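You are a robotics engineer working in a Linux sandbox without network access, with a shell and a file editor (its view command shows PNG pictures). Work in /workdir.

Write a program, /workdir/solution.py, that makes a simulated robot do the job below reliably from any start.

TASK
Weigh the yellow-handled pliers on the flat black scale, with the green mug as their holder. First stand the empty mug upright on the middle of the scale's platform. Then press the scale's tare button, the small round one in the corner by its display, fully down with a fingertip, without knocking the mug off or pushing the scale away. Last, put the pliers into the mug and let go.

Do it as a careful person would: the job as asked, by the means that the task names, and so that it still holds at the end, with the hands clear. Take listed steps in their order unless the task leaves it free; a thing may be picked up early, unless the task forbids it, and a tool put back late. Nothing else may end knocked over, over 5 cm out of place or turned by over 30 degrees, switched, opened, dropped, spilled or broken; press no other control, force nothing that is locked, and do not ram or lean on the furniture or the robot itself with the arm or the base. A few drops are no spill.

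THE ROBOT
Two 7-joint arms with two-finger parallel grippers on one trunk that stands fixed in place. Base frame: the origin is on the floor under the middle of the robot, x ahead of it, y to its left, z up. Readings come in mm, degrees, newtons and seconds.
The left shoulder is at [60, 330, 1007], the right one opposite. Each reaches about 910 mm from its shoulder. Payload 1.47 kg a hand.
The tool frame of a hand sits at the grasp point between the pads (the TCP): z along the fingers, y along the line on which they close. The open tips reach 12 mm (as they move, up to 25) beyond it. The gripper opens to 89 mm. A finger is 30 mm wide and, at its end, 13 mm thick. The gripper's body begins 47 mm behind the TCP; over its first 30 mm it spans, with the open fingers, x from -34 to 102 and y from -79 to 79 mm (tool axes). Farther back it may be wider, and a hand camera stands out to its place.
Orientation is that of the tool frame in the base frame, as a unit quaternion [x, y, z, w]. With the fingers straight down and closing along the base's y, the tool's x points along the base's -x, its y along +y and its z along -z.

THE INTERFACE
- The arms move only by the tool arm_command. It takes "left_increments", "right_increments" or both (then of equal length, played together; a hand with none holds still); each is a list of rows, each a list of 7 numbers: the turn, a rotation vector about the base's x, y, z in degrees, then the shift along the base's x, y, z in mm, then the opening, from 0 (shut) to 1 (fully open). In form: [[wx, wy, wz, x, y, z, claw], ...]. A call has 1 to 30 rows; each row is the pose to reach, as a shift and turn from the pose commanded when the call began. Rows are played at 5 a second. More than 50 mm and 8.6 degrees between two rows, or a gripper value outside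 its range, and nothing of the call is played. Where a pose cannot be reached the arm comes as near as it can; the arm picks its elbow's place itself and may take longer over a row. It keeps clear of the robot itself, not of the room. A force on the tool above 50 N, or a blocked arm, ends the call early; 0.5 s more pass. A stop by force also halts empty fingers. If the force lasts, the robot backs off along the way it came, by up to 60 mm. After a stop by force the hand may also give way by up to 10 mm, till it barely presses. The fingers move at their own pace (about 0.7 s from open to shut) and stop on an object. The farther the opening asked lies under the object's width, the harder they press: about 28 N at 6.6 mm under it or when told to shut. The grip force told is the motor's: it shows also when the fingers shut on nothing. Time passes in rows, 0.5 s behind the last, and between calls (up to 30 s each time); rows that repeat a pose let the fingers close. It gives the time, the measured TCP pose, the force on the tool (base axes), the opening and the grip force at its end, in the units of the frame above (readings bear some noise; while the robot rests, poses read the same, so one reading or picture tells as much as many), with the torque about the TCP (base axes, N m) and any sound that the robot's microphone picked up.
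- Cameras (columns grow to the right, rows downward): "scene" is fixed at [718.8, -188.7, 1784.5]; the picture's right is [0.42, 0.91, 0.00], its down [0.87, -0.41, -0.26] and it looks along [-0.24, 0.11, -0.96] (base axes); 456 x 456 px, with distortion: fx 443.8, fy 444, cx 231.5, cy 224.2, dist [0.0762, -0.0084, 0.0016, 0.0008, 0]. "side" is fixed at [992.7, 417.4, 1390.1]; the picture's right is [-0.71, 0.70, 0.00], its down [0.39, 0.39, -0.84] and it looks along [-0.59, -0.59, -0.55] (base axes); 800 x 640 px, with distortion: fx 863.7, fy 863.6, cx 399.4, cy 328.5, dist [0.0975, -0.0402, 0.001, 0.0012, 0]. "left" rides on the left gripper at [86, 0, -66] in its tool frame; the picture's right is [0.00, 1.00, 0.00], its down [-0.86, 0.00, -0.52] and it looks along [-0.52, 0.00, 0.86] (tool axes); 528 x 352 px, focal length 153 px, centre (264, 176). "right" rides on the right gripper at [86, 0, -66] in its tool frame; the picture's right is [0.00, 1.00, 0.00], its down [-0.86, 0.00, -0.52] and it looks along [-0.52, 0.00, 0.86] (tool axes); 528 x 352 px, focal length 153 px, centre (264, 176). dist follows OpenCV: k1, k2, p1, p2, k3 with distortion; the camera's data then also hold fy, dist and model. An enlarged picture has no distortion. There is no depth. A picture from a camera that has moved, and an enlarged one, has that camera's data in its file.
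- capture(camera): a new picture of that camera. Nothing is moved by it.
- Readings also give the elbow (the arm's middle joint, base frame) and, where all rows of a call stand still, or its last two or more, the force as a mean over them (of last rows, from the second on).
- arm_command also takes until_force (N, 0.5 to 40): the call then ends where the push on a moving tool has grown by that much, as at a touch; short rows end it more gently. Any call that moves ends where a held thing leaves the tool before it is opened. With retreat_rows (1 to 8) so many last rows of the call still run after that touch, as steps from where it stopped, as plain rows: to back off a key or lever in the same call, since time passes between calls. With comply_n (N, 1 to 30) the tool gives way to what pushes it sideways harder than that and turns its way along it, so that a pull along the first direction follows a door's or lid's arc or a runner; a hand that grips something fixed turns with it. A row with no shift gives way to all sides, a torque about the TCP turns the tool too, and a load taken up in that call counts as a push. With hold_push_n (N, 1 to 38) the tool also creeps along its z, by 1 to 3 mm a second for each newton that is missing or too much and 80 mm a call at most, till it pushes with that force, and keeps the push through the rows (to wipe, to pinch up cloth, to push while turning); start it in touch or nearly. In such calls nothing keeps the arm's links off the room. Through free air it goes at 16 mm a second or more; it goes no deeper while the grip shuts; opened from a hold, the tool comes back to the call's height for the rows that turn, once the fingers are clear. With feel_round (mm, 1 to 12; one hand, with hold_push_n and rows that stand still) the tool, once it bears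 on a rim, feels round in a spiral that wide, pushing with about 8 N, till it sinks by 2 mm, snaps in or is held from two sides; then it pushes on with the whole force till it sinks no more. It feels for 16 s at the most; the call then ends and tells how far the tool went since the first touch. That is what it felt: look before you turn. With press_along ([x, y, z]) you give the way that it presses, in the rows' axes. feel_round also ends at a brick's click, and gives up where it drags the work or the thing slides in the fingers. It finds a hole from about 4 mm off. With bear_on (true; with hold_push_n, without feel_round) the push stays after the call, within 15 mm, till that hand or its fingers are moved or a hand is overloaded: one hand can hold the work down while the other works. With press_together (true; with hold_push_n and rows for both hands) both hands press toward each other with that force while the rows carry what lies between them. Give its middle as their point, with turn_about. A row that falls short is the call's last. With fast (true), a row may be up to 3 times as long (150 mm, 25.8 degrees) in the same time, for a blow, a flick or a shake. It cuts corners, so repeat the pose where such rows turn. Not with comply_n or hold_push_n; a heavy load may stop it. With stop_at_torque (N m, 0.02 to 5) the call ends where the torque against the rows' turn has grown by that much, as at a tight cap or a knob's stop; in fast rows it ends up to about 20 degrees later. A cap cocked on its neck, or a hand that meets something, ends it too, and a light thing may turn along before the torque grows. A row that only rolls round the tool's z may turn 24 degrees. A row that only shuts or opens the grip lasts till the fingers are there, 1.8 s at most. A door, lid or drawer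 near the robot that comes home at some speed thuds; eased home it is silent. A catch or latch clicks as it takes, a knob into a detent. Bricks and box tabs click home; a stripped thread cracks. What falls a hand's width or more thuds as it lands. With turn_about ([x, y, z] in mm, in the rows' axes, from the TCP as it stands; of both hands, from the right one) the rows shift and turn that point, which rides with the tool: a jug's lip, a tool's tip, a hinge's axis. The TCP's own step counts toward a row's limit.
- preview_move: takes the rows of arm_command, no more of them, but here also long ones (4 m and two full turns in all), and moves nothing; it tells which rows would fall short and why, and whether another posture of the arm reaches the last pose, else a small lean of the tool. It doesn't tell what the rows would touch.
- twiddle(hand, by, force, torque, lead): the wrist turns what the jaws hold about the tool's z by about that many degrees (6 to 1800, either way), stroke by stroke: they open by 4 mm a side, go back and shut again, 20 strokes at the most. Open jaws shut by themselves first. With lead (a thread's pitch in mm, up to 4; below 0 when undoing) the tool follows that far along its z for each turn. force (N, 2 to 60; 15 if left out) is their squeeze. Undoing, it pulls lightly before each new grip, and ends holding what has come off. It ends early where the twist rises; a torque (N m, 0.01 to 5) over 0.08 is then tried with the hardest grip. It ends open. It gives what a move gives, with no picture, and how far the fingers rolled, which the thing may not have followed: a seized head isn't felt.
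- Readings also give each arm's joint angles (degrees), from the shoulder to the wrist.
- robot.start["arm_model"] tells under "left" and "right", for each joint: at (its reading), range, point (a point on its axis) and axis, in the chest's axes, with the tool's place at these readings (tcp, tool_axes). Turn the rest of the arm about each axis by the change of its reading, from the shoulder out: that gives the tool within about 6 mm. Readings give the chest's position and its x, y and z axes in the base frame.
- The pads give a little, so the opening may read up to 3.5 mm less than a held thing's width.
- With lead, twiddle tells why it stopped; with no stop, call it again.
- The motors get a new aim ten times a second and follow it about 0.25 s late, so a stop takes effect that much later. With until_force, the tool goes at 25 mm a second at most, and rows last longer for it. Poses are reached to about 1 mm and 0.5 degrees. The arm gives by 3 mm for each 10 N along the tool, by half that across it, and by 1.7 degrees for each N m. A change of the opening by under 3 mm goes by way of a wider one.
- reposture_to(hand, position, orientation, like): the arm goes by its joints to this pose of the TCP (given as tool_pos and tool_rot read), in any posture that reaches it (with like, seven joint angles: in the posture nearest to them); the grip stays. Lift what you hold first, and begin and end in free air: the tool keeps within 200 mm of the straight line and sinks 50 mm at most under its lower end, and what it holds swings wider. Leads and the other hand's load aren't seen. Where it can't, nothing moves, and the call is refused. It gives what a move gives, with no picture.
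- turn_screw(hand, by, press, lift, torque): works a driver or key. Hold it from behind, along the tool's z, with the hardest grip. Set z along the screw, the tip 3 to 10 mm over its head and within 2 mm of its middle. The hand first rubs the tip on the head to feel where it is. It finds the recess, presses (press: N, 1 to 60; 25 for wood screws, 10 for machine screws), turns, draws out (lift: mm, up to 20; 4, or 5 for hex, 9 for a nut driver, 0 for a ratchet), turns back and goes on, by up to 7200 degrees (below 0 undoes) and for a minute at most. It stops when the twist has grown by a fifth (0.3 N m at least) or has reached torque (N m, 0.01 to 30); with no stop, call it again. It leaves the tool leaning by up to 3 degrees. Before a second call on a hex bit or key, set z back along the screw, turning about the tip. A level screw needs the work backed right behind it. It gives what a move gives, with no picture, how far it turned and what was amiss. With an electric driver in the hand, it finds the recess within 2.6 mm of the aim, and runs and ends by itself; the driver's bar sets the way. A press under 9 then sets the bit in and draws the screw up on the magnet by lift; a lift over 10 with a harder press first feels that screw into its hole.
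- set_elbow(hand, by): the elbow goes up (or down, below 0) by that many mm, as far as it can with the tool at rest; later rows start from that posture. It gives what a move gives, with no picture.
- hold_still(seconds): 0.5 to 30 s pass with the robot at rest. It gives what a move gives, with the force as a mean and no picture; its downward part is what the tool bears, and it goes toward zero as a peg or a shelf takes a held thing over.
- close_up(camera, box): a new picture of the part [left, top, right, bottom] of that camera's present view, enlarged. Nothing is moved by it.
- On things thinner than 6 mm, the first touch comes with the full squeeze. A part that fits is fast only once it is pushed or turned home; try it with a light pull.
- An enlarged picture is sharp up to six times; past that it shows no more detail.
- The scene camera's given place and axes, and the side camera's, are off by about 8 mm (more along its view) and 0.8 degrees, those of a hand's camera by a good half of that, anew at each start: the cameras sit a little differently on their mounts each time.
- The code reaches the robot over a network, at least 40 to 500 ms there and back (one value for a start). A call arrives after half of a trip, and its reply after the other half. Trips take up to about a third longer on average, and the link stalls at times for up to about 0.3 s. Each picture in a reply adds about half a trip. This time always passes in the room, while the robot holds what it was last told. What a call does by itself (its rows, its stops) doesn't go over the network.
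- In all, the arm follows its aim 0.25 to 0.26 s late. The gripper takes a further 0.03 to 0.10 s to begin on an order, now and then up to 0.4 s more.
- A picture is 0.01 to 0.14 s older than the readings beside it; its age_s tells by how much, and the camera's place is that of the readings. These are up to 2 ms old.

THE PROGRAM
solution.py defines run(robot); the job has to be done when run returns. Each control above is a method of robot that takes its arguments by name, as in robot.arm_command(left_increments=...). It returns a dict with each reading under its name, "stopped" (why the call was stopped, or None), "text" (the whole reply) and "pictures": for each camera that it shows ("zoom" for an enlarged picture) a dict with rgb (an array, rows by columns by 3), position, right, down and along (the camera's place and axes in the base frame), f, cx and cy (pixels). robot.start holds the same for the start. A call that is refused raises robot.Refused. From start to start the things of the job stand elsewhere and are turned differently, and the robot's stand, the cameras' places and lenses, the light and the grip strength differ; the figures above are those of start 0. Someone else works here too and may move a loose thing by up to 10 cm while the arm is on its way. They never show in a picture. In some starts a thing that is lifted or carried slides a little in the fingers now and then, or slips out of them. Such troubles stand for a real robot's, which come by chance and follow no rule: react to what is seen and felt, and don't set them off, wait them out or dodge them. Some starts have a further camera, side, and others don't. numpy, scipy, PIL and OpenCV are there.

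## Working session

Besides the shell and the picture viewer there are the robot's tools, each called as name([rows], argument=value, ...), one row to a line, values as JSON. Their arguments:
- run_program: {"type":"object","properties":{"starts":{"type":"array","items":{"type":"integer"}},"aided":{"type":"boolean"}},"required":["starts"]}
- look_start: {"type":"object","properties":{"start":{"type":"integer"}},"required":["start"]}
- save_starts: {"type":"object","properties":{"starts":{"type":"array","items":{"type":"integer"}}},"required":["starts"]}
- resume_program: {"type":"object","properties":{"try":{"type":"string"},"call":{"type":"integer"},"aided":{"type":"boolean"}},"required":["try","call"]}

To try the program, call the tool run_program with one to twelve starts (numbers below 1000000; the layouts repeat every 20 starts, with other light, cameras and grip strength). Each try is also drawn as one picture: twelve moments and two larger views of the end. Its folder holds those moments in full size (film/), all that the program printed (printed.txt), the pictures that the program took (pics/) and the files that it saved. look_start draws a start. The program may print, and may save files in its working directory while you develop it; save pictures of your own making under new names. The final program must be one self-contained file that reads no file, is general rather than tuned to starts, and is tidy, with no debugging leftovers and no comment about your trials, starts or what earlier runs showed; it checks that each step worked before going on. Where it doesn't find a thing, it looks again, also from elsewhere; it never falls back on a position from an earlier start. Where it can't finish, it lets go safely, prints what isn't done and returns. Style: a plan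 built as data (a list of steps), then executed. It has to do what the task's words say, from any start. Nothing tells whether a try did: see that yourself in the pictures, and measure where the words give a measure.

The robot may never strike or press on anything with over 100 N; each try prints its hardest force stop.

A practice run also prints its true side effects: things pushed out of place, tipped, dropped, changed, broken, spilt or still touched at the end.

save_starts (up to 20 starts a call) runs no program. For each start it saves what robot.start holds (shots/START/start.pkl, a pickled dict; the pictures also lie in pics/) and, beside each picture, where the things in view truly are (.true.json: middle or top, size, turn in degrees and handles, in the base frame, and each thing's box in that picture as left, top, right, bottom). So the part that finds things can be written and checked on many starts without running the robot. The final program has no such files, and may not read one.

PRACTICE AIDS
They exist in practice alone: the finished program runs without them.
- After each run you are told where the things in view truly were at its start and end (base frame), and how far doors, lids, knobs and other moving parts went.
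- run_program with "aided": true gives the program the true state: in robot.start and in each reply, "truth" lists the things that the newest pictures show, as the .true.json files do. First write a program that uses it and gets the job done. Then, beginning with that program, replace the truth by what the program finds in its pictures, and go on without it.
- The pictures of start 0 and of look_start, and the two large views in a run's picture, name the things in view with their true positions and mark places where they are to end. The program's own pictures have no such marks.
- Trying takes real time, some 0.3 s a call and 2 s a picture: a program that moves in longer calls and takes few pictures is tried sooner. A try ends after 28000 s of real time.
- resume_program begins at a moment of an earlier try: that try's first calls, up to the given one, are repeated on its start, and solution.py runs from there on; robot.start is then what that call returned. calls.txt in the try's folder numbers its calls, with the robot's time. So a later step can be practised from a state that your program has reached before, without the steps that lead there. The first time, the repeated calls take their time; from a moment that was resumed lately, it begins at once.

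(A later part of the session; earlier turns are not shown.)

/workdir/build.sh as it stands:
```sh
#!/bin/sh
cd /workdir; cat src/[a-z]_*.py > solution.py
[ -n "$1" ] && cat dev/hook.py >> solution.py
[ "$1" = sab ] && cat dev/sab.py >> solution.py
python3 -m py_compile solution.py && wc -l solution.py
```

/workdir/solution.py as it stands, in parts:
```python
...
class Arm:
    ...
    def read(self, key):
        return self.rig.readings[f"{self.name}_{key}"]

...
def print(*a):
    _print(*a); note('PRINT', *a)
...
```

```bash
cd /workdir && grep -E "pliers|PRINT" runs/026_start4014/trace.txt | cut -c1-230 | sed -E "s/ q \[[^]]*\] E \[[^]]*\]//; s/straddle_pliers\///; s/0,0:.*//" | grep -v -E "clear_hand|swing|/grip|approach|\['r'\]" | head -14
```

```text
SEE 21 ['s', 'l', 'r'] pliers [ 583.8 -280.5  808. ] yaw 171 tilt 0 gape 1 s 0.79 
   259.9 r ready_pliers [ 629.4 -326.7  827.2  170.4   -0.1] F [-1.4, 0.1, 1.6] gap 23.0 28.1  
SEE 31 ['s', 'l', 'r'] pliers [ 609.5 -322.7  808. ] yaw 171 tilt 0 gape 1 s 0.82 
   306.1 r pick_pliers/lift/go [ 524.2 -308.9  898.1  170.6    0.1] F [-0.9, 0.4, -2.6] gap 57.9 28.2  
   314.7 r carry_pliers/go [ 720.4 -250.8  897.3    7.2   15.1] F [0.3, 0.1, -2.1] gap 57.9 27.5  
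   318.2 r carry_pliers/go [ 719.7 -251.6 1061.9    6.8   78.1] F [-0.4, 1.0, -2.2] gap 57.9 28.0  
SEAT 41 pliers [ 715.6 -250.7  973. ] yaw 5 tilt 77 gape 1 s 0.58 shift [-2.  -1.6 -0.6] turn [ 1.7 -0.9  0.8]
   322.4 r carry_pliers/go [ 719.9 -251.1 1063.5    6.8   78.1] F [0.5, -0.8, -2.1] gap 57.9 27.7  
   327.1 r carry_pliers/go [ 578.4   67.7 1063.8   37.3   78.9] F [-0.2, 0.2, -1.9] gap 57.9 28.2  
SEAT 43 pliers [575.2  65.6 975.5] yaw 37 tilt 78 gape 0 s 0.66 shift [ 0.6  0.9 -0.9] turn [-1.3 -0.2 -0.6]
   333.1 r lower_pliers/go [ 578.7   68.6 1063.3   37.3   78.9] F [0.2, -0.9, -2.0] gap 57.9 28.1  
   339.8 r lower_pliers [579.7  69.  943.1  37.4  79. ] F [0.3, 0.4, -1.2] gap 57.9 27.5 stopped in row 29 (right hand): the force on the tool changed by as much as was ask
PRINT Done.
```

```bash
cd /workdir && ./build.sh && cp -r src dev/src_027 && md5sum solution.py && grep -n -i -E "truth|open\(|pickle|DEV|debug|start [0-9]|trial|TODO" solution.py; awk 'length>120' solution.py | wc -l; python3 -m pyflakes solution.py 2>&1 | head; python3 - <<'E'
import ast,re
s=open('/workdir/solution.py').read(); t=ast.parse(s)
names=[n.name for n in ast.walk(t) if isinstance(n,(ast.FunctionDef,ast.ClassDef))]+[x.id for n in ast.walk(t) if isinstance(n,ast.Assign) for g in n.targets for x in ast.walk(g) if isinstance(x,ast.Name) and x.id.isupper()]
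print('used once only:',[n for n in set(names) if len(re.findall(r'\b'+n+r'\b',s))<2])
E
```

```text
1314 solution.py
45944385f4f8fae7917b870f1a80b49f  solution.py
0
python3.13: No module named pyflakes
used once only: []
```

run_program(starts=[5106,5107,5109,5110,5112,5113,5115,5116,5117,5118,5119,5138])

```text
start 5106: the program ran to its end; ended at 191 s after 128 calls; force stops 0; side effects: none; picture: runs/027_start5106/film.png
truly, at the start (base frame, mm): mug middle [882.0, 44.0, 847.0], turned 69.0 degrees; kitchen scale pan top [580.0, 168.0, 818.0], turned 0.0 degrees; kitchen scale tare button middle [635.0, 64.0, 819.0], slid to -0.0 (shut 0.0, open 2.0); pliers middle [530.0, -240.0, 808.0], turned -37.0 degrees; duct tape roll middle [532.0, -74.0, 825.0], turned -52.0 degrees; pliers handle middle [524.0, -265.0, 809.0], turned to 0.0 degrees (shut 0.0, open 28.0); kitchen scale middle [580.0, 150.0, 809.0], turned 0.0 degrees; roller wheel middle [558.0, -339.0, 816.0], turned to -0.2 degrees (shut 0.0, open 360.0); seam roller middle [519.0, -401.0, 812.0], turned -122.0 degrees
truly, at the end (base frame, mm): mug middle [582.0, 185.0, 865.0], turned 79.0 degrees; kitchen scale pan top [580.0, 168.0, 818.0], turned 0.0 degrees; kitchen scale tare button middle [635.0, 64.0, 819.0], slid to -0.0 (shut 0.0, open 2.0); pliers middle [579.0, 179.0, 899.0], turned 44.0 degrees; pliers handle middle [599.0, 164.0, 909.0], turned to 0.5 degrees (shut 0.0, open 28.0); seam roller middle [519.0, -401.0, 812.0], turned -122.0 degrees; roller wheel middle [558.0, -339.0, 816.0], turned to -0.2 degrees (shut 0.0, open 360.0); tape release button middle [596.0, -482.0, 817.0], slid to -0.0 (shut 0.0, open 3.0); tape measure middle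 [573.0, -509.0, 817.0], turned -21.0 degrees; measuring tape middle [610.0, -551.0, 817.0], slid to 44.0 (shut 0.0, open 50.0); kitchen scale middle [580.0, 150.0, 809.0], turned 0.0 degrees; pencil middle [325.0, -555.0, 804.0], turned -98.0 degrees; tape strip middle [699.0, -360.0, 800.0], turned -86.0 degrees; measuring tape middle [657.0, -569.0, 817.0], slid to 50.0 (shut 0.0, open 50.0); eraser middle [375.0, -630.0, 806.0], turned -65.0 degrees; paint brush middle [260.0, -580.0, 808.0], turned 94.0 degrees
truly, parts that move: kitchen scale tare button slides from 0 (shut) to 2 (open) mm: -0 at the start, -0 to 2 on the way, -0 at the end; pliers handle turns from 0 (shut) to 28 (open) degrees: 0 at the start, 0 to 0.5 on the way, 0.5 at the end; roller wheel turns from 0 (shut) to 360 (open) degrees: -0.2 at the start, -0.2 to -0.2 on the way, -0.2 at the end; tape release button slides from 0 (shut) to 3 (open) mm: -0 at the start, -0 to -0 on the way, -0 at the end; measuring tape slides from 0 (shut) to 50 (open) mm: 44 at the start, 44 to 50 on the way, 50 at the end
Done.

start 5107: the program ran to its end; ended at 216 s after 160 calls; force stops 0; side effects: none; picture: runs/027_start5107/film.png
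truly, at the start (base frame, mm): mug middle [886.0, 52.0, 847.0], turned -32.0 degrees; kitchen scale pan top [580.0, 168.0, 818.0], turned 0.0 degrees; kitchen scale tare button middle [635.0, 64.0, 819.0], slid to -0.0 (shut 0.0, open 2.0); pliers middle [582.0, -275.0, 808.0], turned 5.0 degrees; duct tape roll middle [532.0, -74.0, 825.0], turned -52.0 degrees; kitchen scale middle [580.0, 150.0, 809.0], turned 0.0 degrees; roller wheel middle [559.0, -338.0, 816.0], turned to -0.2 degrees (shut 0.0, open 360.0); pliers handle middle [594.0, -298.0, 809.0], turned to 0.0 degrees (shut 0.0, open 28.0)
truly, at the end (base frame, mm): mug middle [595.0, 162.0, 865.0], turned -9.0 degrees; kitchen scale pan top [580.0, 168.0, 818.0], turned 0.0 degrees; kitchen scale tare button middle [635.0, 64.0, 819.0], slid to -0.0 (shut 0.0, open 2.0); pliers middle [575.0, 178.0, 900.0], turned 49.0 degrees; roller wheel middle [559.0, -338.0, 816.0], turned to -0.2 degrees (shut 0.0, open 360.0); seam roller middle [520.0, -401.0, 812.0], turned -122.0 degrees; pliers handle middle [597.0, 162.0, 909.0], turned to 2.9 degrees (shut 0.0, open 28.0); tape release button middle [596.0, -481.0, 817.0], slid to -0.0 (shut 0.0, open 3.0); tape measure middle [573.0, -508.0, 817.0], turned -21.0 degrees; tape strip middle [699.0, -360.0, 800.0], turned -85.0 degrees; duct tape roll middle [532.0, -74.0, 825.0], turned -52.0 degrees; kitchen scale middle [580.0, 150.0, 809.0], turned 0.0 degrees; pencil middle [325.0, -555.0, 804.0], turned -98.0 degrees; measuring tape middle [657.0, -569.0, 817.0], slid to 50.0 (shut 0.0, open 50.0); paint brush middle [260.0, -580.0, 808.0], turned 94.0 degrees
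truly, parts that move: kitchen scale tare button slides from 0 (shut) to 2 (open) mm: -0 at the start, -0 to 2 on the way, -0 at the end; roller wheel turns from 0 (shut) to 360 (open) degrees: -0.2 at the start, -0.2 to -0.2 on the way, -0.2 at the end; pliers handle turns from 0 (shut) to 28 (open) degrees: 0 at the start, 0 to 2.9 on the way, 2.9 at the end; tape release button slides from 0 (shut) to 3 (open) mm: -0 at the start, -0 to -0 on the way, -0 at the end; measuring tape slides from 0 (shut) to 50 (open) mm: 50 at the start, 44 to 50 on the way, 50 at the end
stand the mug on the middle of the platform: the mug slid in the fingers
Done.

start 5109: the program ran to its end; ended at 209 s after 128 calls; force stops 0; side effects: none; picture: runs/027_start5109/film.png
truly, at the start (base frame, mm): mug middle [847.0, 86.0, 847.0], turned -159.0 degrees; kitchen scale pan top [580.0, 168.0, 818.0], turned 0.0 degrees; kitchen scale tare button middle [635.0, 64.0, 819.0], slid to -0.0 (shut 0.0, open 2.0); pliers middle [570.0, -260.0, 808.0], turned 0.0 degrees; kitchen scale middle [580.0, 150.0, 809.0], turned 0.0 degrees; duct tape roll middle [532.0, -74.0, 825.0], turned -52.0 degrees
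truly, at the end (base frame, mm): mug middle [564.0, 160.0, 865.0], turned -165.0 degrees; kitchen scale pan top [580.0, 168.0, 818.0], turned 0.0 degrees; kitchen scale tare button middle [635.0, 64.0, 819.0], slid to -0.0 (shut 0.0, open 2.0); pliers middle [580.0, 177.0, 899.0], turned 47.0 degrees; pliers handle middle [601.0, 165.0, 908.0], turned to -0.0 degrees (shut 0.0, open 28.0); seam roller middle [519.0, -401.0, 812.0], turned -122.0 degrees; roller wheel middle [558.0, -339.0, 816.0], turned to -0.2 degrees (shut 0.0, open 360.0); tape release button middle [596.0, -482.0, 817.0], slid to -0.0 (shut 0.0, open 3.0); tape measure middle [573.0, -509.0, 817.0], turned -21.0 degrees; measuring tape middle [610.0, -551.0, 817.0], slid to 44.0 (shut 0.0, open 50.0); kitchen scale middle [580.0, 150.0, 809.0], turned 0.0 degrees; tape strip middle [699.0, -360.0, 800.0], turned -86.0 degrees; pencil middle [325.0, -555.0, 804.0], turned -98.0 degrees; measuring tape middle [657.0, -569.0, 817.0], slid to 50.0 (shut 0.0, open 50.0); duct tape roll middle [532.0, -74.0, 825.0], turned -52.0 degrees; eraser middle [375.0, -630.0, 806.0], turned -65.0 degrees
truly, parts that move: kitchen scale tare button slides from 0 (shut) to 2 (open) mm: -0 at the start, -0 to 2 on the way, -0 at the end; pliers handle turns from 0 (shut) to 28 (open) degrees: 0 at the start, 0 to 0 on the way, -0 at the end; roller wheel turns from 0 (shut) to 360 (open) degrees: -0.2 at the start, -0.2 to -0.2 on the way, -0.2 at the end; tape release button slides from 0 (shut) to 3 (open) mm: -0 at the start, -0 to -0 on the way, -0 at the end; measuring tape slides from 0 (shut) to 50 (open) mm: 44 at the start, 44 to 50 on the way, 50 at the end
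Done.

start 5110: the program ran to its end; ended at 173 s after 128 calls; force stops 0; side effects: none; picture: runs/027_start5110/film.png
truly, at the start (base frame, mm): mug middle [754.0, -14.0, 847.0], turned -83.0 degrees; kitchen scale pan top [580.0, 118.0, 818.0], turned 0.0 degrees; kitchen scale tare button middle [635.0, 14.0, 819.0], slid to -0.0 (shut 0.0, open 2.0); pliers middle [519.0, -270.0, 808.0], turned 173.0 degrees; kitchen scale middle [580.0, 100.0, 809.0], turned 0.0 degrees; duct tape roll middle [532.0, -124.0, 825.0], turned -52.0 degrees; pliers handle middle [512.0, -245.0, 809.0], turned to 0.0 degrees (shut 0.0, open 28.0)
truly, at the end (base frame, mm): mug middle [570.0, 101.0, 865.0], turned -114.0 degrees; kitchen scale pan top [580.0, 118.0, 818.0], turned 0.0 degrees; kitchen scale tare button middle [635.0, 14.0, 819.0], slid to -0.0 (shut 0.0, open 2.0); pliers middle [577.0, 130.0, 899.0], turned 43.0 degrees; roller wheel middle [558.0, -389.0, 816.0], turned to -0.2 degrees (shut 0.0, open 360.0); seam roller middle [519.0, -451.0, 812.0], turned -122.0 degrees; pliers handle middle [598.0, 113.0, 909.0], turned to 1.9 degrees (shut 0.0, open 28.0); tape release button middle [596.0, -532.0, 817.0], slid to -0.0 (shut 0.0, open 3.0); tape measure middle [573.0, -559.0, 817.0], turned -21.0 degrees; duct tape roll middle [532.0, -124.0, 825.0], turned -52.0 degrees; tape strip middle [699.0, -410.0, 800.0], turned -86.0 degrees; measuring tape middle [610.0, -601.0, 817.0], slid to 44.0 (shut 0.0, open 50.0); kitchen scale middle [580.0, 100.0, 809.0], turned 0.0 degrees; pencil middle [325.0, -605.0, 804.0], turned -98.0 degrees; measuring tape middle [657.0, -619.0, 817.0], slid to 50.0 (shut 0.0, open 50.0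)
truly, parts that move: kitchen scale tare button slides from 0 (shut) to 2 (open) mm: -0 at the start, -0 to 2 on the way, -0 at the end; pliers handle turns from 0 (shut) to 28 (open) degrees: 0 at the start, 0 to 1.9 on the way, 1.9 at the end; roller wheel turns from 0 (shut) to 360 (open) degrees: -0.2 at the start, -0.2 to -0.2 on the way, -0.2 at the end; tape release button slides from 0 (shut) to 3 (open) mm: -0 at the start, -0 to -0 on the way, -0 at the end; measuring tape slides from 0 (shut) to 50 (open) mm: 44 at the start, 44 to 50 on the way, 50 at the end
Done.

start 5112: the program ran to its end; ended at 201 s after 143 calls; force stops 0; side effects: none; picture: runs/027_start5112/film.png
truly, at the start (base frame, mm): mug middle [857.0, 35.0, 847.0], turned 132.0 degrees; kitchen scale pan top [580.0, 118.0, 818.0], turned 0.0 degrees; kitchen scale tare button middle [635.0, 14.0, 819.0], slid to -0.0 (shut 0.0, open 2.0); pliers middle [581.0, -253.0, 808.0], turned 10.0 degrees; kitchen scale middle [580.0, 100.0, 809.0], turned 0.0 degrees; duct tape roll middle [532.0, -124.0, 825.0], turned -52.0 degrees
truly, at the end (base frame, mm): mug middle [568.0, 129.0, 865.0], turned 132.0 degrees; kitchen scale pan top [580.0, 118.0, 818.0], turned 0.0 degrees; kitchen scale tare button middle [635.0, 14.0, 819.0], slid to -0.0 (shut 0.0, open 2.0); pliers middle [580.0, 128.0, 899.0], turned 46.0 degrees; roller wheel middle [558.0, -389.0, 816.0], turned to -0.2 degrees (shut 0.0, open 360.0); seam roller middle [519.0, -451.0, 812.0], turned -122.0 degrees; pliers handle middle [600.0, 113.0, 909.0], turned to 0.7 degrees (shut 0.0, open 28.0); tape release button middle [596.0, -532.0, 817.0], slid to -0.0 (shut 0.0, open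 3.0); tape measure middle [573.0, -559.0, 817.0], turned -21.0 degrees; duct tape roll middle [532.0, -124.0, 825.0], turned -52.0 degrees; tape strip middle [699.0, -410.0, 800.0], turned -86.0 degrees; measuring tape middle [610.0, -601.0, 817.0], slid to 44.0 (shut 0.0, open 50.0); kitchen scale middle [580.0, 100.0, 809.0], turned 0.0 degrees; pencil middle [325.0, -605.0, 804.0], turned -98.0 degrees; measuring tape middle [657.0, -619.0, 817.0], slid to 50.0 (shut 0.0, open 50.0)
truly, parts that move: kitchen scale tare button slides from 0 (shut) to 2 (open) mm: -0 at the start, -0 to 2 on the way, -0 at the end; pliers handle turns from 0 (shut) to 28 (open) degrees: 0 at the start, 0 to 0.7 on the way, 0.7 at the end; roller wheel turns from 0 (shut) to 360 (open) degrees: -0.2 at the start, -0.2 to -0.2 on the way, -0.2 at the end; tape release button slides from 0 (shut) to 3 (open) mm: -0 at the start, -0 to -0 on the way, -0 at the end; measuring tape slides from 0 (shut) to 50 (open) mm: 44 at the start, 44 to 50 on the way, 50 at the end
stand the mug on the middle of the platform: the mug can't be seen at the expected place
Done.

start 5113: the program ran to its end; ended at 190 s after 128 calls; force stops 0; side effects: none; picture: runs/027_start5113/film.png
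truly, at the start (base frame, mm): mug middle [620.0, 600.0, 847.0], turned -76.0 degrees; kitchen scale pan top [362.0, 458.0, 818.0], turned 45.0 degrees; kitchen scale tare button middle [474.0, 424.0, 819.0], slid to -0.0 (shut 0.0, open 2.0); pliers middle [596.0, 158.0, 808.0], turned -151.0 degrees; kitchen scale middle [375.0, 445.0, 809.0], turned 45.0 degrees; duct tape roll middle [499.0, 253.0, 825.0], turned -7.0 degrees
truly, at the end (base frame, mm): mug middle [351.0, 442.0, 865.0], turned -121.0 degrees; kitchen scale pan top [362.0, 458.0, 818.0], turned 45.0 degrees; kitchen scale tare button middle [474.0, 424.0, 819.0], slid to -0.0 (shut 0.0, open 2.0); pliers middle [373.0, 460.0, 899.0], turned -35.0 degrees; pliers handle middle [361.0, 437.0, 909.0], turned to 1.1 degrees (shut 0.0, open 28.0); kitchen scale middle [375.0, 445.0, 809.0], turned 45.0 degrees; oil dish middle [516.0, -368.0, 820.0], turned -45.0 degrees; paint brush middle [665.0, -297.0, 808.0], turned 139.0 degrees; pencil middle [693.0, -233.0, 804.0], turned -53.0 degrees; beeswax block middle [647.0, -400.0, 811.0], turned -33.0 degrees; seam roller middle [722.0, 13.0, 812.0], turned -77.0 degrees
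truly, parts that move: kitchen scale tare button slides from 0 (shut) to 2 (open) mm: -0 at the start, -0 to 2 on the way, -0 at the end; pliers handle turns from 0 (shut) to 28 (open) degrees: 0 at the start, 0 to 1.1 on the way, 1.1 at the end; roller wheel turns from 0 (shut) to 360 (open) degrees: -0.2 at the start, -0.2 to -0.2 on the way, -0.2 at the end; tape release button slides from 0 (shut) to 3 (open) mm: -0 at the start, -0 to -0 on the way, -0 at the end; measuring tape slides from 0 (shut) to 50 (open) mm: 44 at the start, 44 to 44 on the way, 44 at the end
Done.

start 5115: the program ran to its end; ended at 167 s after 128 calls; force stops 0; side effects: none; picture: runs/027_start5115/film.png
truly, at the start (base frame, mm): mug middle [780.0, 23.0, 847.0], turned 157.0 degrees; kitchen scale pan top [580.0, 118.0, 818.0], turned 0.0 degrees; kitchen scale tare button middle [635.0, 14.0, 819.0], slid to -0.0 (shut 0.0, open 2.0); pliers middle [534.0, -293.0, 808.0], turned -21.0 degrees; duct tape roll middle [532.0, -124.0, 825.0], turned -52.0 degrees; pliers handle middle [535.0, -319.0, 809.0], turned to 0.0 degrees (shut 0.0, open 28.0); roller wheel middle [558.0, -389.0, 816.0], turned to -0.2 degrees (shut 0.0, open 360.0); kitchen scale middle [580.0, 100.0, 809.0], turned 0.0 degrees
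truly, at the end (base frame, mm): mug middle [561.0, 123.0, 865.0], turned 157.0 degrees; kitchen scale pan top [580.0, 118.0, 818.0], turned 0.0 degrees; kitchen scale tare button middle [635.0, 14.0, 819.0], slid to -0.0 (shut 0.0, open 2.0); pliers middle [578.0, 133.0, 904.0], turned 57.0 degrees; roller wheel middle [558.0, -389.0, 816.0], turned to -0.2 degrees (shut 0.0, open 360.0); seam roller middle [519.0, -451.0, 812.0], turned -122.0 degrees; pliers handle middle [601.0, 110.0, 914.0], turned to 7.8 degrees (shut 0.0, open 28.0); tape release button middle [596.0, -532.0, 817.0], slid to -0.0 (shut 0.0, open 3.0); tape measure middle [573.0, -559.0, 817.0], turned -21.0 degrees; tape strip middle [699.0, -410.0, 800.0], turned -86.0 degrees; duct tape roll middle [532.0, -124.0, 825.0], turned -52.0 degrees; measuring tape middle [610.0, -601.0, 817.0], slid to 44.0 (shut 0.0, open 50.0); kitchen scale middle [580.0, 100.0, 809.0], turned 0.0 degrees; pencil middle [325.0, -605.0, 804.0], turned -98.0 degrees; measuring tape middle [657.0, -619.0, 817.0], slid to 50.0 (shut 0.0, open 50.0); eraser middle [375.0, -680.0, 806.0], turned -65.0 degrees
truly, parts that move: kitchen scale tare button slides from 0 (shut) to 2 (open) mm: -0 at the start, -0 to 2 on the way, -0 at the end; pliers handle turns from 0 (shut) to 28 (open) degrees: 0 at the start, 0 to 7.8 on the way, 7.8 at the end; roller wheel turns from 0 (shut) to 360 (open) degrees: -0.2 at the start, -0.2 to -0.2 on the way, -0.2 at the end; tape release button slides from 0 (shut) to 3 (open) mm: -0 at the start, -0 to -0 on the way, -0 at the end; measuring tape slides from 0 (shut) to 50 (open) mm: 44 at the start, 44 to 50 on the way, 50 at the end
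Done.

start 5116: the program ran to its end; ended at 144 s after 112 calls; force stops 0; side effects: none; picture: runs/027_start5116/film.png
truly, at the start (base frame, mm): mug middle [841.0, -52.0, 847.0], turned -85.0 degrees; kitchen scale pan top [580.0, 68.0, 818.0], turned 0.0 degrees; kitchen scale tare button middle [635.0, -36.0, 819.0], slid to -0.0 (shut 0.0, open 2.0); pliers middle [615.0, -352.0, 808.0], turned -14.0 degrees; duct tape roll middle [532.0, -174.0, 825.0], turned -52.0 degrees; kitchen scale middle [580.0, 50.0, 809.0], turned 0.0 degrees
truly, at the end (base frame, mm): mug middle [928.0, -25.0, 847.0], turned -86.0 degrees; kitchen scale pan top [580.0, 68.0, 818.0], turned 0.0 degrees; kitchen scale tare button middle [635.0, -36.0, 819.0], slid to -0.0 (shut 0.0, open 2.0); pliers middle [615.0, -352.0, 808.0], turned -14.0 degrees; roller wheel middle [558.0, -439.0, 816.0], turned to -0.2 degrees (shut 0.0, open 360.0); seam roller middle [519.0, -501.0, 812.0], turned -122.0 degrees; pliers handle middle [619.0, -378.0, 809.0], turned to 0.0 degrees (shut 0.0, open 28.0); duct tape roll middle [532.0, -174.0, 825.0], turned -52.0 degrees; tape release button middle [596.0, -582.0, 817.0], slid to -0.0 (shut 0.0, open 3.0); tape measure middle [573.0, -609.0, 817.0], turned -21.0 degrees; tape strip middle [699.0, -460.0, 800.0], turned -86.0 degrees; measuring tape middle [610.0, -651.0, 817.0], slid to 44.0 (shut 0.0, open 50.0); kitchen scale middle [580.0, 50.0, 809.0], turned 0.0 degrees; pencil middle [325.0, -655.0, 804.0], turned -98.0 degrees; measuring tape middle [657.0, -669.0, 817.0], slid to 50.0 (shut 0.0, open 50.0)
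truly, parts that move: kitchen scale tare button slides from 0 (shut) to 2 (open) mm: -0 at the start, -0 to -0 on the way, -0 at the end; pliers handle turns from 0 (shut) to 28 (open) degrees: 0 at the start, 0 to 0 on the way, 0 at the end; roller wheel turns from 0 (shut) to 360 (open) degrees: -0.2 at the start, -0.2 to -0.2 on the way, -0.2 at the end; tape release button slides from 0 (shut) to 3 (open) mm: -0 at the start, -0 to -0 on the way, -0 at the end; measuring tape slides from 0 (shut) to 50 (open) mm: 44 at the start, 44 to 50 on the way, 50 at the end
stand the mug on the middle of the platform: the mug can't be seen at the expected place
stand the mug on the middle of the platform: the arms have no way to grip the mug
stand the mug on the middle of the platform: the arms have no way to grip the mug
stand the mug on the middle of the platform: the arms have no way to grip the mug
stand the mug on the middle of the platform: the arms have no way to grip the mug
stand the mug on the middle of the platform: the arms have no way to grip the mug
stand the mug on the middle of the platform: the arms have no way to grip the mug
stand the mug on the middle of the platform: the arms have no way to grip the mug
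Not done: stand the mug on the middle of the platform; press the tare button; put the pliers into the mug

start 5117: the program ran to its end; ended at 175 s after 128 calls; force stops 0; side effects: none; picture: runs/027_start5117/film.png
truly, at the start (base frame, mm): mug middle [845.0, 26.0, 847.0], turned 3.0 degrees; kitchen scale pan top [580.0, 118.0, 818.0], turned 0.0 degrees; kitchen scale tare button middle [635.0, 14.0, 819.0], slid to -0.0 (shut 0.0, open 2.0); pliers middle [563.0, -288.0, 808.0], turned -141.0 degrees; duct tape roll middle [532.0, -124.0, 825.0], turned -52.0 degrees; pliers handle middle [540.0, -276.0, 809.0], turned to 0.0 degrees (shut 0.0, open 28.0); kitchen scale middle [580.0, 100.0, 809.0], turned 0.0 degrees; roller wheel middle [558.0, -389.0, 816.0], turned to -0.2 degrees (shut 0.0, open 360.0)
truly, at the end (base frame, mm): mug middle [596.0, 116.0, 865.0], turned 3.0 degrees; kitchen scale pan top [580.0, 118.0, 818.0], turned 0.0 degrees; kitchen scale tare button middle [635.0, 14.0, 819.0], slid to -0.0 (shut 0.0, open 2.0); pliers middle [579.0, 127.0, 899.0], turned 42.0 degrees; roller wheel middle [558.0, -389.0, 816.0], turned to -0.2 degrees (shut 0.0, open 360.0); seam roller middle [519.0, -451.0, 812.0], turned -122.0 degrees; pliers handle middle [598.0, 112.0, 908.0], turned to 0.1 degrees (shut 0.0, open 28.0); tape release button middle [596.0, -532.0, 817.0], slid to -0.0 (shut 0.0, open 3.0); tape measure middle [573.0, -559.0, 817.0], turned -21.0 degrees; tape strip middle [699.0, -410.0, 800.0], turned -86.0 degrees; kitchen scale middle [580.0, 100.0, 809.0], turned 0.0 degrees; duct tape roll middle [532.0, -124.0, 825.0], turned -52.0 degrees; pencil middle [325.0, -605.0, 804.0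], turned -98.0 degrees; measuring tape middle [657.0, -619.0, 817.0], slid to 50.0 (shut 0.0, open 50.0); eraser middle [375.0, -680.0, 806.0], turned -65.0 degrees; paint brush middle [260.0, -630.0, 808.0], turned 94.0 degrees
truly, parts that move: kitchen scale tare button slides from 0 (shut) to 2 (open) mm: -0 at the start, -0 to 2 on the way, -0 at the end; pliers handle turns from 0 (shut) to 28 (open) degrees: 0 at the start, 0 to 0.1 on the way, 0.1 at the end; roller wheel turns from 0 (shut) to 360 (open) degrees: -0.2 at the start, -0.2 to -0.2 on the way, -0.2 at the end; tape release button slides from 0 (shut) to 3 (open) mm: -0 at the start, -0 to -0 on the way, -0 at the end; measuring tape slides from 0 (shut) to 50 (open) mm: 50 at the start, 44 to 50 on the way, 50 at the end
Done.

start 5118: the program ran to its end; ended at 196 s after 130 calls; force stops 0; side effects: none; picture: runs/027_start5118/film.png
truly, at the start (base frame, mm): mug middle [825.0, -9.0, 847.0], turned 118.0 degrees; kitchen scale pan top [580.0, 118.0, 818.0], turned 0.0 degrees; kitchen scale tare button middle [635.0, 14.0, 819.0], slid to -0.0 (shut 0.0, open 2.0); pliers middle [563.0, -237.0, 808.0], turned -175.0 degrees; kitchen scale middle [580.0, 100.0, 809.0], turned 0.0 degrees; duct tape roll middle [532.0, -124.0, 825.0], turned -52.0 degrees
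truly, at the end (base frame, mm): mug middle [571.0, 127.0, 865.0], turned 120.0 degrees; kitchen scale pan top [580.0, 118.0, 818.0], turned 0.0 degrees; kitchen scale tare button middle [635.0, 14.0, 819.0], slid to -0.0 (shut 0.0, open 2.0); pliers middle [580.0, 124.0, 899.0], turned 42.0 degrees; roller wheel middle [558.0, -389.0, 816.0], turned to -0.2 degrees (shut 0.0, open 360.0); seam roller middle [519.0, -451.0, 812.0], turned -122.0 degrees; pliers handle middle [600.0, 109.0, 908.0], turned to 0.4 degrees (shut 0.0, open 28.0); tape release button middle [596.0, -532.0, 817.0], slid to -0.0 (shut 0.0, open 3.0); tape measure middle [573.0, -559.0, 817.0], turned -21.0 degrees; tape strip middle [699.0, -410.0, 800.0], turned -86.0 degrees; duct tape roll middle [532.0, -124.0, 825.0], turned -52.0 degrees; measuring tape middle [610.0, -601.0, 817.0], slid to 44.0 (shut 0.0, open 50.0); kitchen scale middle [580.0, 100.0, 809.0], turned 0.0 degrees; pencil middle [325.0, -605.0, 804.0], turned -98.0 degrees; measuring tape middle [657.0, -619.0, 817.0], slid to 50.0 (shut 0.0, open 50.0); eraser middle [375.0, -680.0, 806.0], turned -65.0 degrees
truly, parts that move: kitchen scale tare button slides from 0 (shut) to 2 (open) mm: -0 at the start, -0 to 2 on the way, -0 at the end; pliers handle turns from 0 (shut) to 28 (open) degrees: 0 at the start, 0 to 0.4 on the way, 0.4 at the end; roller wheel turns from 0 (shut) to 360 (open) degrees: -0.2 at the start, -0.2 to -0.2 on the way, -0.2 at the end; tape release button slides from 0 (shut) to 3 (open) mm: -0 at the start, -0 to -0 on the way, -0 at the end; measuring tape slides from 0 (shut) to 50 (open) mm: 44 at the start, 44 to 50 on the way, 50 at the end
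Done.

start 5119: the program ran to its end; ended at 172 s after 128 calls; force stops 0; side effects: none; picture: runs/027_start5119/film.png
truly, at the start (base frame, mm): mug middle [752.0, -19.0, 847.0], turned -163.0 degrees; kitchen scale pan top [580.0, 118.0, 818.0], turned 0.0 degrees; kitchen scale tare button middle [635.0, 14.0, 819.0], slid to -0.0 (shut 0.0, open 2.0); pliers middle [612.0, -249.0, 808.0], turned 169.0 degrees; duct tape roll middle [532.0, -124.0, 825.0], turned -52.0 degrees; kitchen scale middle [580.0, 100.0, 809.0], turned 0.0 degrees; pliers handle middle [607.0, -223.0, 809.0], turned to 0.0 degrees (shut 0.0, open 28.0); roller wheel middle [558.0, -389.0, 816.0], turned to -0.2 degrees (shut 0.0, open 360.0)
truly, at the end (base frame, mm): mug middle [565.0, 106.0, 865.0], turned -146.0 degrees; kitchen scale pan top [580.0, 118.0, 818.0], turned 0.0 degrees; kitchen scale tare button middle [635.0, 14.0, 819.0], slid to -0.0 (shut 0.0, open 2.0); pliers middle [581.0, 128.0, 899.0], turned 42.0 degrees; roller wheel middle [558.0, -389.0, 816.0], turned to -0.2 degrees (shut 0.0, open 360.0); seam roller middle [519.0, -451.0, 812.0], turned -122.0 degrees; pliers handle middle [600.0, 113.0, 909.0], turned to -0.0 degrees (shut 0.0, open 28.0); tape release button middle [596.0, -532.0, 817.0], slid to -0.0 (shut 0.0, open 3.0); tape measure middle [573.0, -559.0, 817.0], turned -21.0 degrees; duct tape roll middle [532.0, -124.0, 825.0], turned -52.0 degrees; tape strip middle [699.0, -410.0, 800.0], turned -86.0 degrees; measuring tape middle [610.0, -601.0, 817.0], slid to 44.0 (shut 0.0, open 50.0); kitchen scale middle [580.0, 100.0, 809.0], turned 0.0 degrees; pencil middle [325.0, -605.0, 804.0], turned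 -98.0 degrees; measuring tape middle [657.0, -619.0, 817.0], slid to 50.0 (shut 0.0, open 50.0)
truly, parts that move: kitchen scale tare button slides from 0 (shut) to 2 (open) mm: -0 at the start, -0 to 2 on the way, -0 at the end; pliers handle turns from 0 (shut) to 28 (open) degrees: 0 at the start, 0 to 0 on the way, -0 at the end; roller wheel turns from 0 (shut) to 360 (open) degrees: -0.2 at the start, -0.2 to -0.2 on the way, -0.2 at the end; tape release button slides from 0 (shut) to 3 (open) mm: -0 at the start, -0 to -0 on the way, -0 at the end; measuring tape slides from 0 (shut) to 50 (open) mm: 44 at the start, 44 to 50 on the way, 50 at the end
Done.

start 5138: the program ran to its end; ended at 374 s after 235 calls; force stops 0; side effects: none; picture: runs/027_start5138/film.png
truly, at the start (base frame, mm): mug middle [825.0, -9.0, 847.0], turned 118.0 degrees; kitchen scale pan top [580.0, 118.0, 818.0], turned 0.0 degrees; kitchen scale tare button middle [635.0, 14.0, 819.0], slid to -0.0 (shut 0.0, open 2.0); pliers middle [563.0, -237.0, 808.0], turned -175.0 degrees; duct tape roll middle [532.0, -124.0, 825.0], turned -52.0 degrees; pliers handle middle [550.0, -214.0, 809.0], turned to 0.0 degrees (shut 0.0, open 28.0); kitchen scale middle [580.0, 100.0, 809.0], turned 0.0 degrees; roller wheel middle [558.0, -389.0, 816.0], turned to -0.2 degrees (shut 0.0, open 360.0)
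truly, at the end (base frame, mm): mug middle [568.0, 131.0, 865.0], turned 127.0 degrees; kitchen scale pan top [580.0, 118.0, 818.0], turned 0.0 degrees; kitchen scale tare button middle [635.0, 14.0, 819.0], slid to -0.0 (shut 0.0, open 2.0); pliers middle [579.0, 128.0, 899.0], turned 43.0 degrees; roller wheel middle [558.0, -389.0, 816.0], turned to -0.2 degrees (shut 0.0, open 360.0); seam roller middle [519.0, -451.0, 812.0], turned -122.0 degrees; pliers handle middle [599.0, 114.0, 909.0], turned to 0.1 degrees (shut 0.0, open 28.0); tape release button middle [596.0, -532.0, 817.0], slid to -0.0 (shut 0.0, open 3.0); tape measure middle [573.0, -559.0, 817.0], turned -21.0 degrees; tape strip middle [699.0, -410.0, 800.0], turned -86.0 degrees; duct tape roll middle [532.0, -125.0, 825.0], turned -52.0 degrees; kitchen scale middle [580.0, 100.0, 809.0], turned 0.0 degrees; pencil middle [325.0, -605.0, 804.0], turned -98.0 degrees; measuring tape middle [657.0, -619.0, 817.0], slid to 50.0 (shut 0.0, open 50.0); paint brush middle [260.0, -630.0, 808.0], turned 94.0 degrees
truly, parts that move: kitchen scale tare button slides from 0 (shut) to 2 (open) mm: -0 at the start, -0 to 2 on the way, -0 at the end; pliers handle turns from 0 (shut) to 28 (open) degrees: 0 at the start, 0 to 28 on the way, 0.1 at the end; roller wheel turns from 0 (shut) to 360 (open) degrees: -0.2 at the start, -0.2 to -0.2 on the way, -0.2 at the end; tape release button slides from 0 (shut) to 3 (open) mm: -0 at the start, -0 to -0 on the way, -0 at the end; measuring tape slides from 0 (shut) to 50 (open) mm: 50 at the start, 44 to 50 on the way, 50 at the end
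stand the mug on the middle of the platform: the hand doesn't hold the mug
put the pliers into the mug: the right arm stopped: stopped in row 10 (right hand): the held thing left the tool; the commanded pose is now the measured one
put the pliers into the mug: the pliers can't be seen at the expected place
Done.
```

View /workdir/runs/027_start5116/film.png

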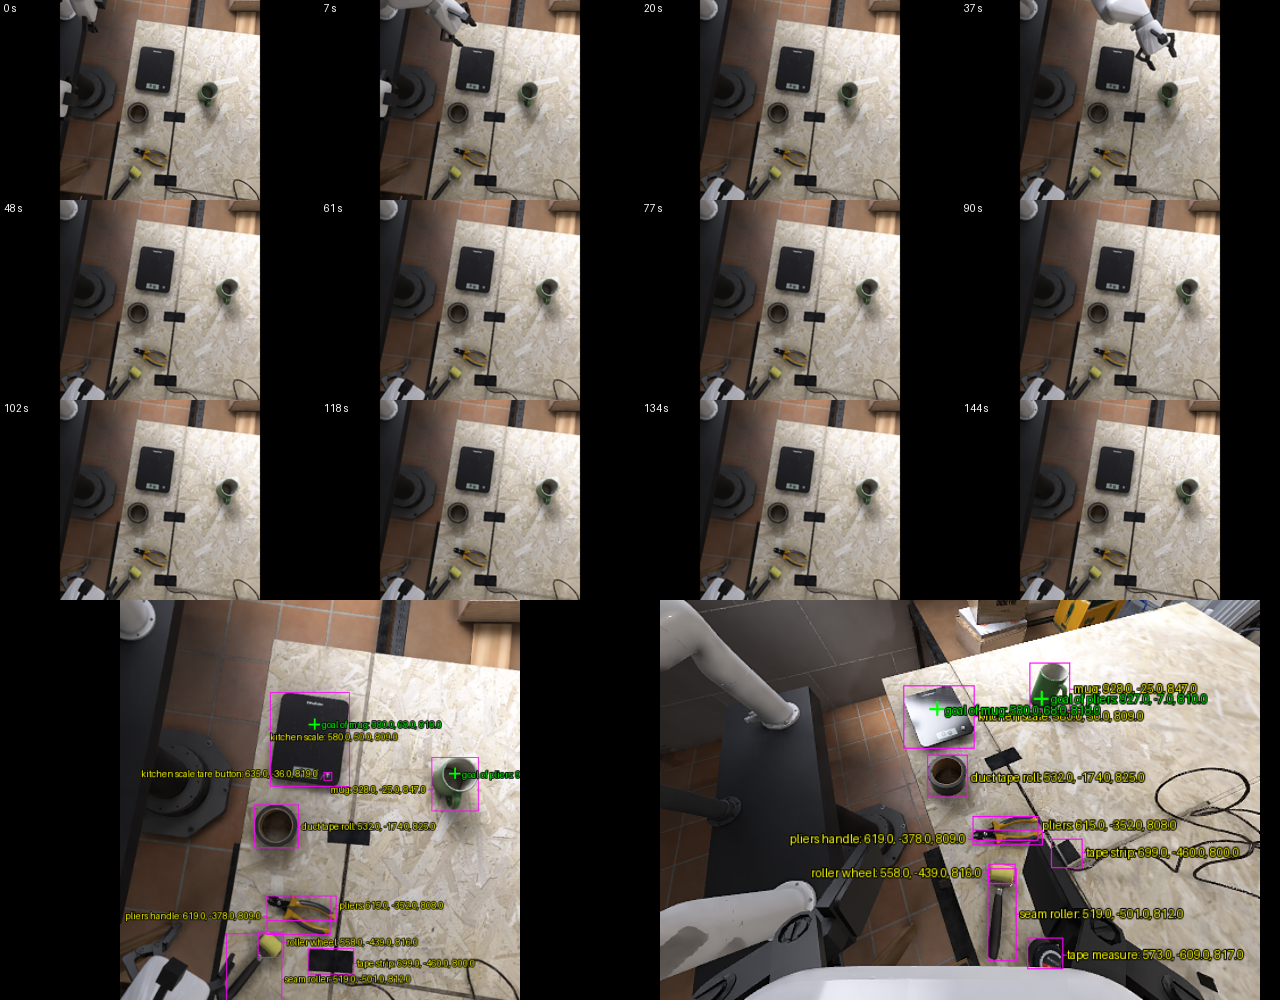

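```bash
cd /workdir && sed -n '20,42p' runs/027_start5116/calls.txt | tr '\n' ';'; echo; cat dev/far.py | head -30; cat dev/sab.py
```

```text
20 24.1 s close_up;21 24.7 s close_up;22 25.3 s close_up;23 25.8 s close_up;24 26.2 s close_up;25 27.1 s close_up;26 27.6 s close_up;27 28.0 s close_up;28 28.5 s close_up;29 28.9 s close_up;30 29.4 s close_up;31 36.9 s reposture_to;32 39.0 s arm_command;33 39.3 s close_up;34 39.8 s close_up;35 42.1 s arm_command;36 44.0 s arm_command;37 47.5 s reposture_to;38 47.9 s close_up;39 48.3 s close_up;40 48.7 s close_up;41 51.8 s close_up;42 52.2 s close_up;

# ================================================================ FORCE THE LAST-RESORT GRASPS
_mg = mug_grasps
FORCED = []
def mug_grasps(arms, mug):
    options = list(_mg(arms, mug))
    if FORCED: return options
    short = np.random.default_rng().choice([8, 11]); FORCED.append(1)
    hard = [(o[0] - 3 * abs(wrap(o[2][3] - o[1].radial(mug.origin))), *o[1:]) for o in options if o[2][4] >= 65 and abs(level_distance(o[2], mug.origin) - short) < 0.5]
    _print('FORCED', short, max(hard, key=lambda o: o[0])[2] if hard else None)
    return hard or options
del PLAN[2:]

# ================================================================ SABOTAGE
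RNG = np.random.default_rng()
SAB = dict(mug=None, pliers=RNG.choice([0, 0, 1, 3, 3]), frac=RNG.uniform(0.15, 1), leg=0)
_move = Arm.move
def _Move(self, pose, pace=30.0, guard=None):
    job, st, at = JOBS[-1], _stack(), None
    path = np.linspace(self.aim, pose, 60)
    if 'carry_mug' in st and SAB['mug']:
        for p in path:
            out = np.abs(job.things[SCALE].local(carried(job.held, p).point((0, 0, -95))))[:2] - SCALE.HALF_SIZE
            if out.max() < SAB['mug']: at = p; _print('SAB mug %.0f' % SAB['mug']); SAB['mug'] = None; break
    if 'carry_pliers' in st and SAB['pliers'] is not None and (np.abs(pose - self.aim).max() > 20):
        SAB['leg'] += 1 + (SAB['leg'] == 2)
        if SAB['leg'] > SAB['pliers']:
            if SAB['pliers'] == 0:
                roll = TRUTH['duct tape roll']['centre']
                at = min(path, key=lambda p: level_distance(carried(job.held, p).point((20, 0, 0)), roll))
                at = shifted(at, np.r_[(np.array(roll) - carried(job.held, at).point((RNG.uniform(-10, 110), 0, 0)))[:2] * RNG.uniform(0.3, 0.8), 0])
            else: at = path[int(59 * SAB['frac'])]
            _print('SAB pliers', SAB['pliers'], '%.2f' % SAB['frac']); SAB['pliers'] = None
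    if at is None: return _move(self, pose, pace, guard)
    _move(self, at, pace, guard)
    keep = self.opening
    self.grip(min(89, self.read('finger_gap') + 9)); self.rig.call('hold_still', seconds=1); self.opening = min(keep, 0.3)
    self.rig.readings.update({'stopped': 'sabotage', self.name + '_finger_force': 0})
    return False
Arm.move = _Move
```

```bash
cd /workdir; ls; md5sum solution.py; wc -l src/*.py; cat build.sh
```

```text
__pycache__
build.sh
dev
pics
runs
shots
solution.py
src
start0
45944385f4f8fae7917b870f1a80b49f  solution.py
   60 src/a_head.py
  127 src/b_view.py
  319 src/c_shapes.py
  181 src/d_robot.py
  201 src/e_plan.py
  426 src/f_job.py
 1314 total
#!/bin/sh
cd /workdir; cat src/[a-z]_*.py > solution.py
[ -n "$1" ] && cat dev/hook.py >> solution.py
[ "$1" = sab ] && cat dev/sab.py >> solution.py
python3 -m py_compile solution.py && wc -l solution.py
```

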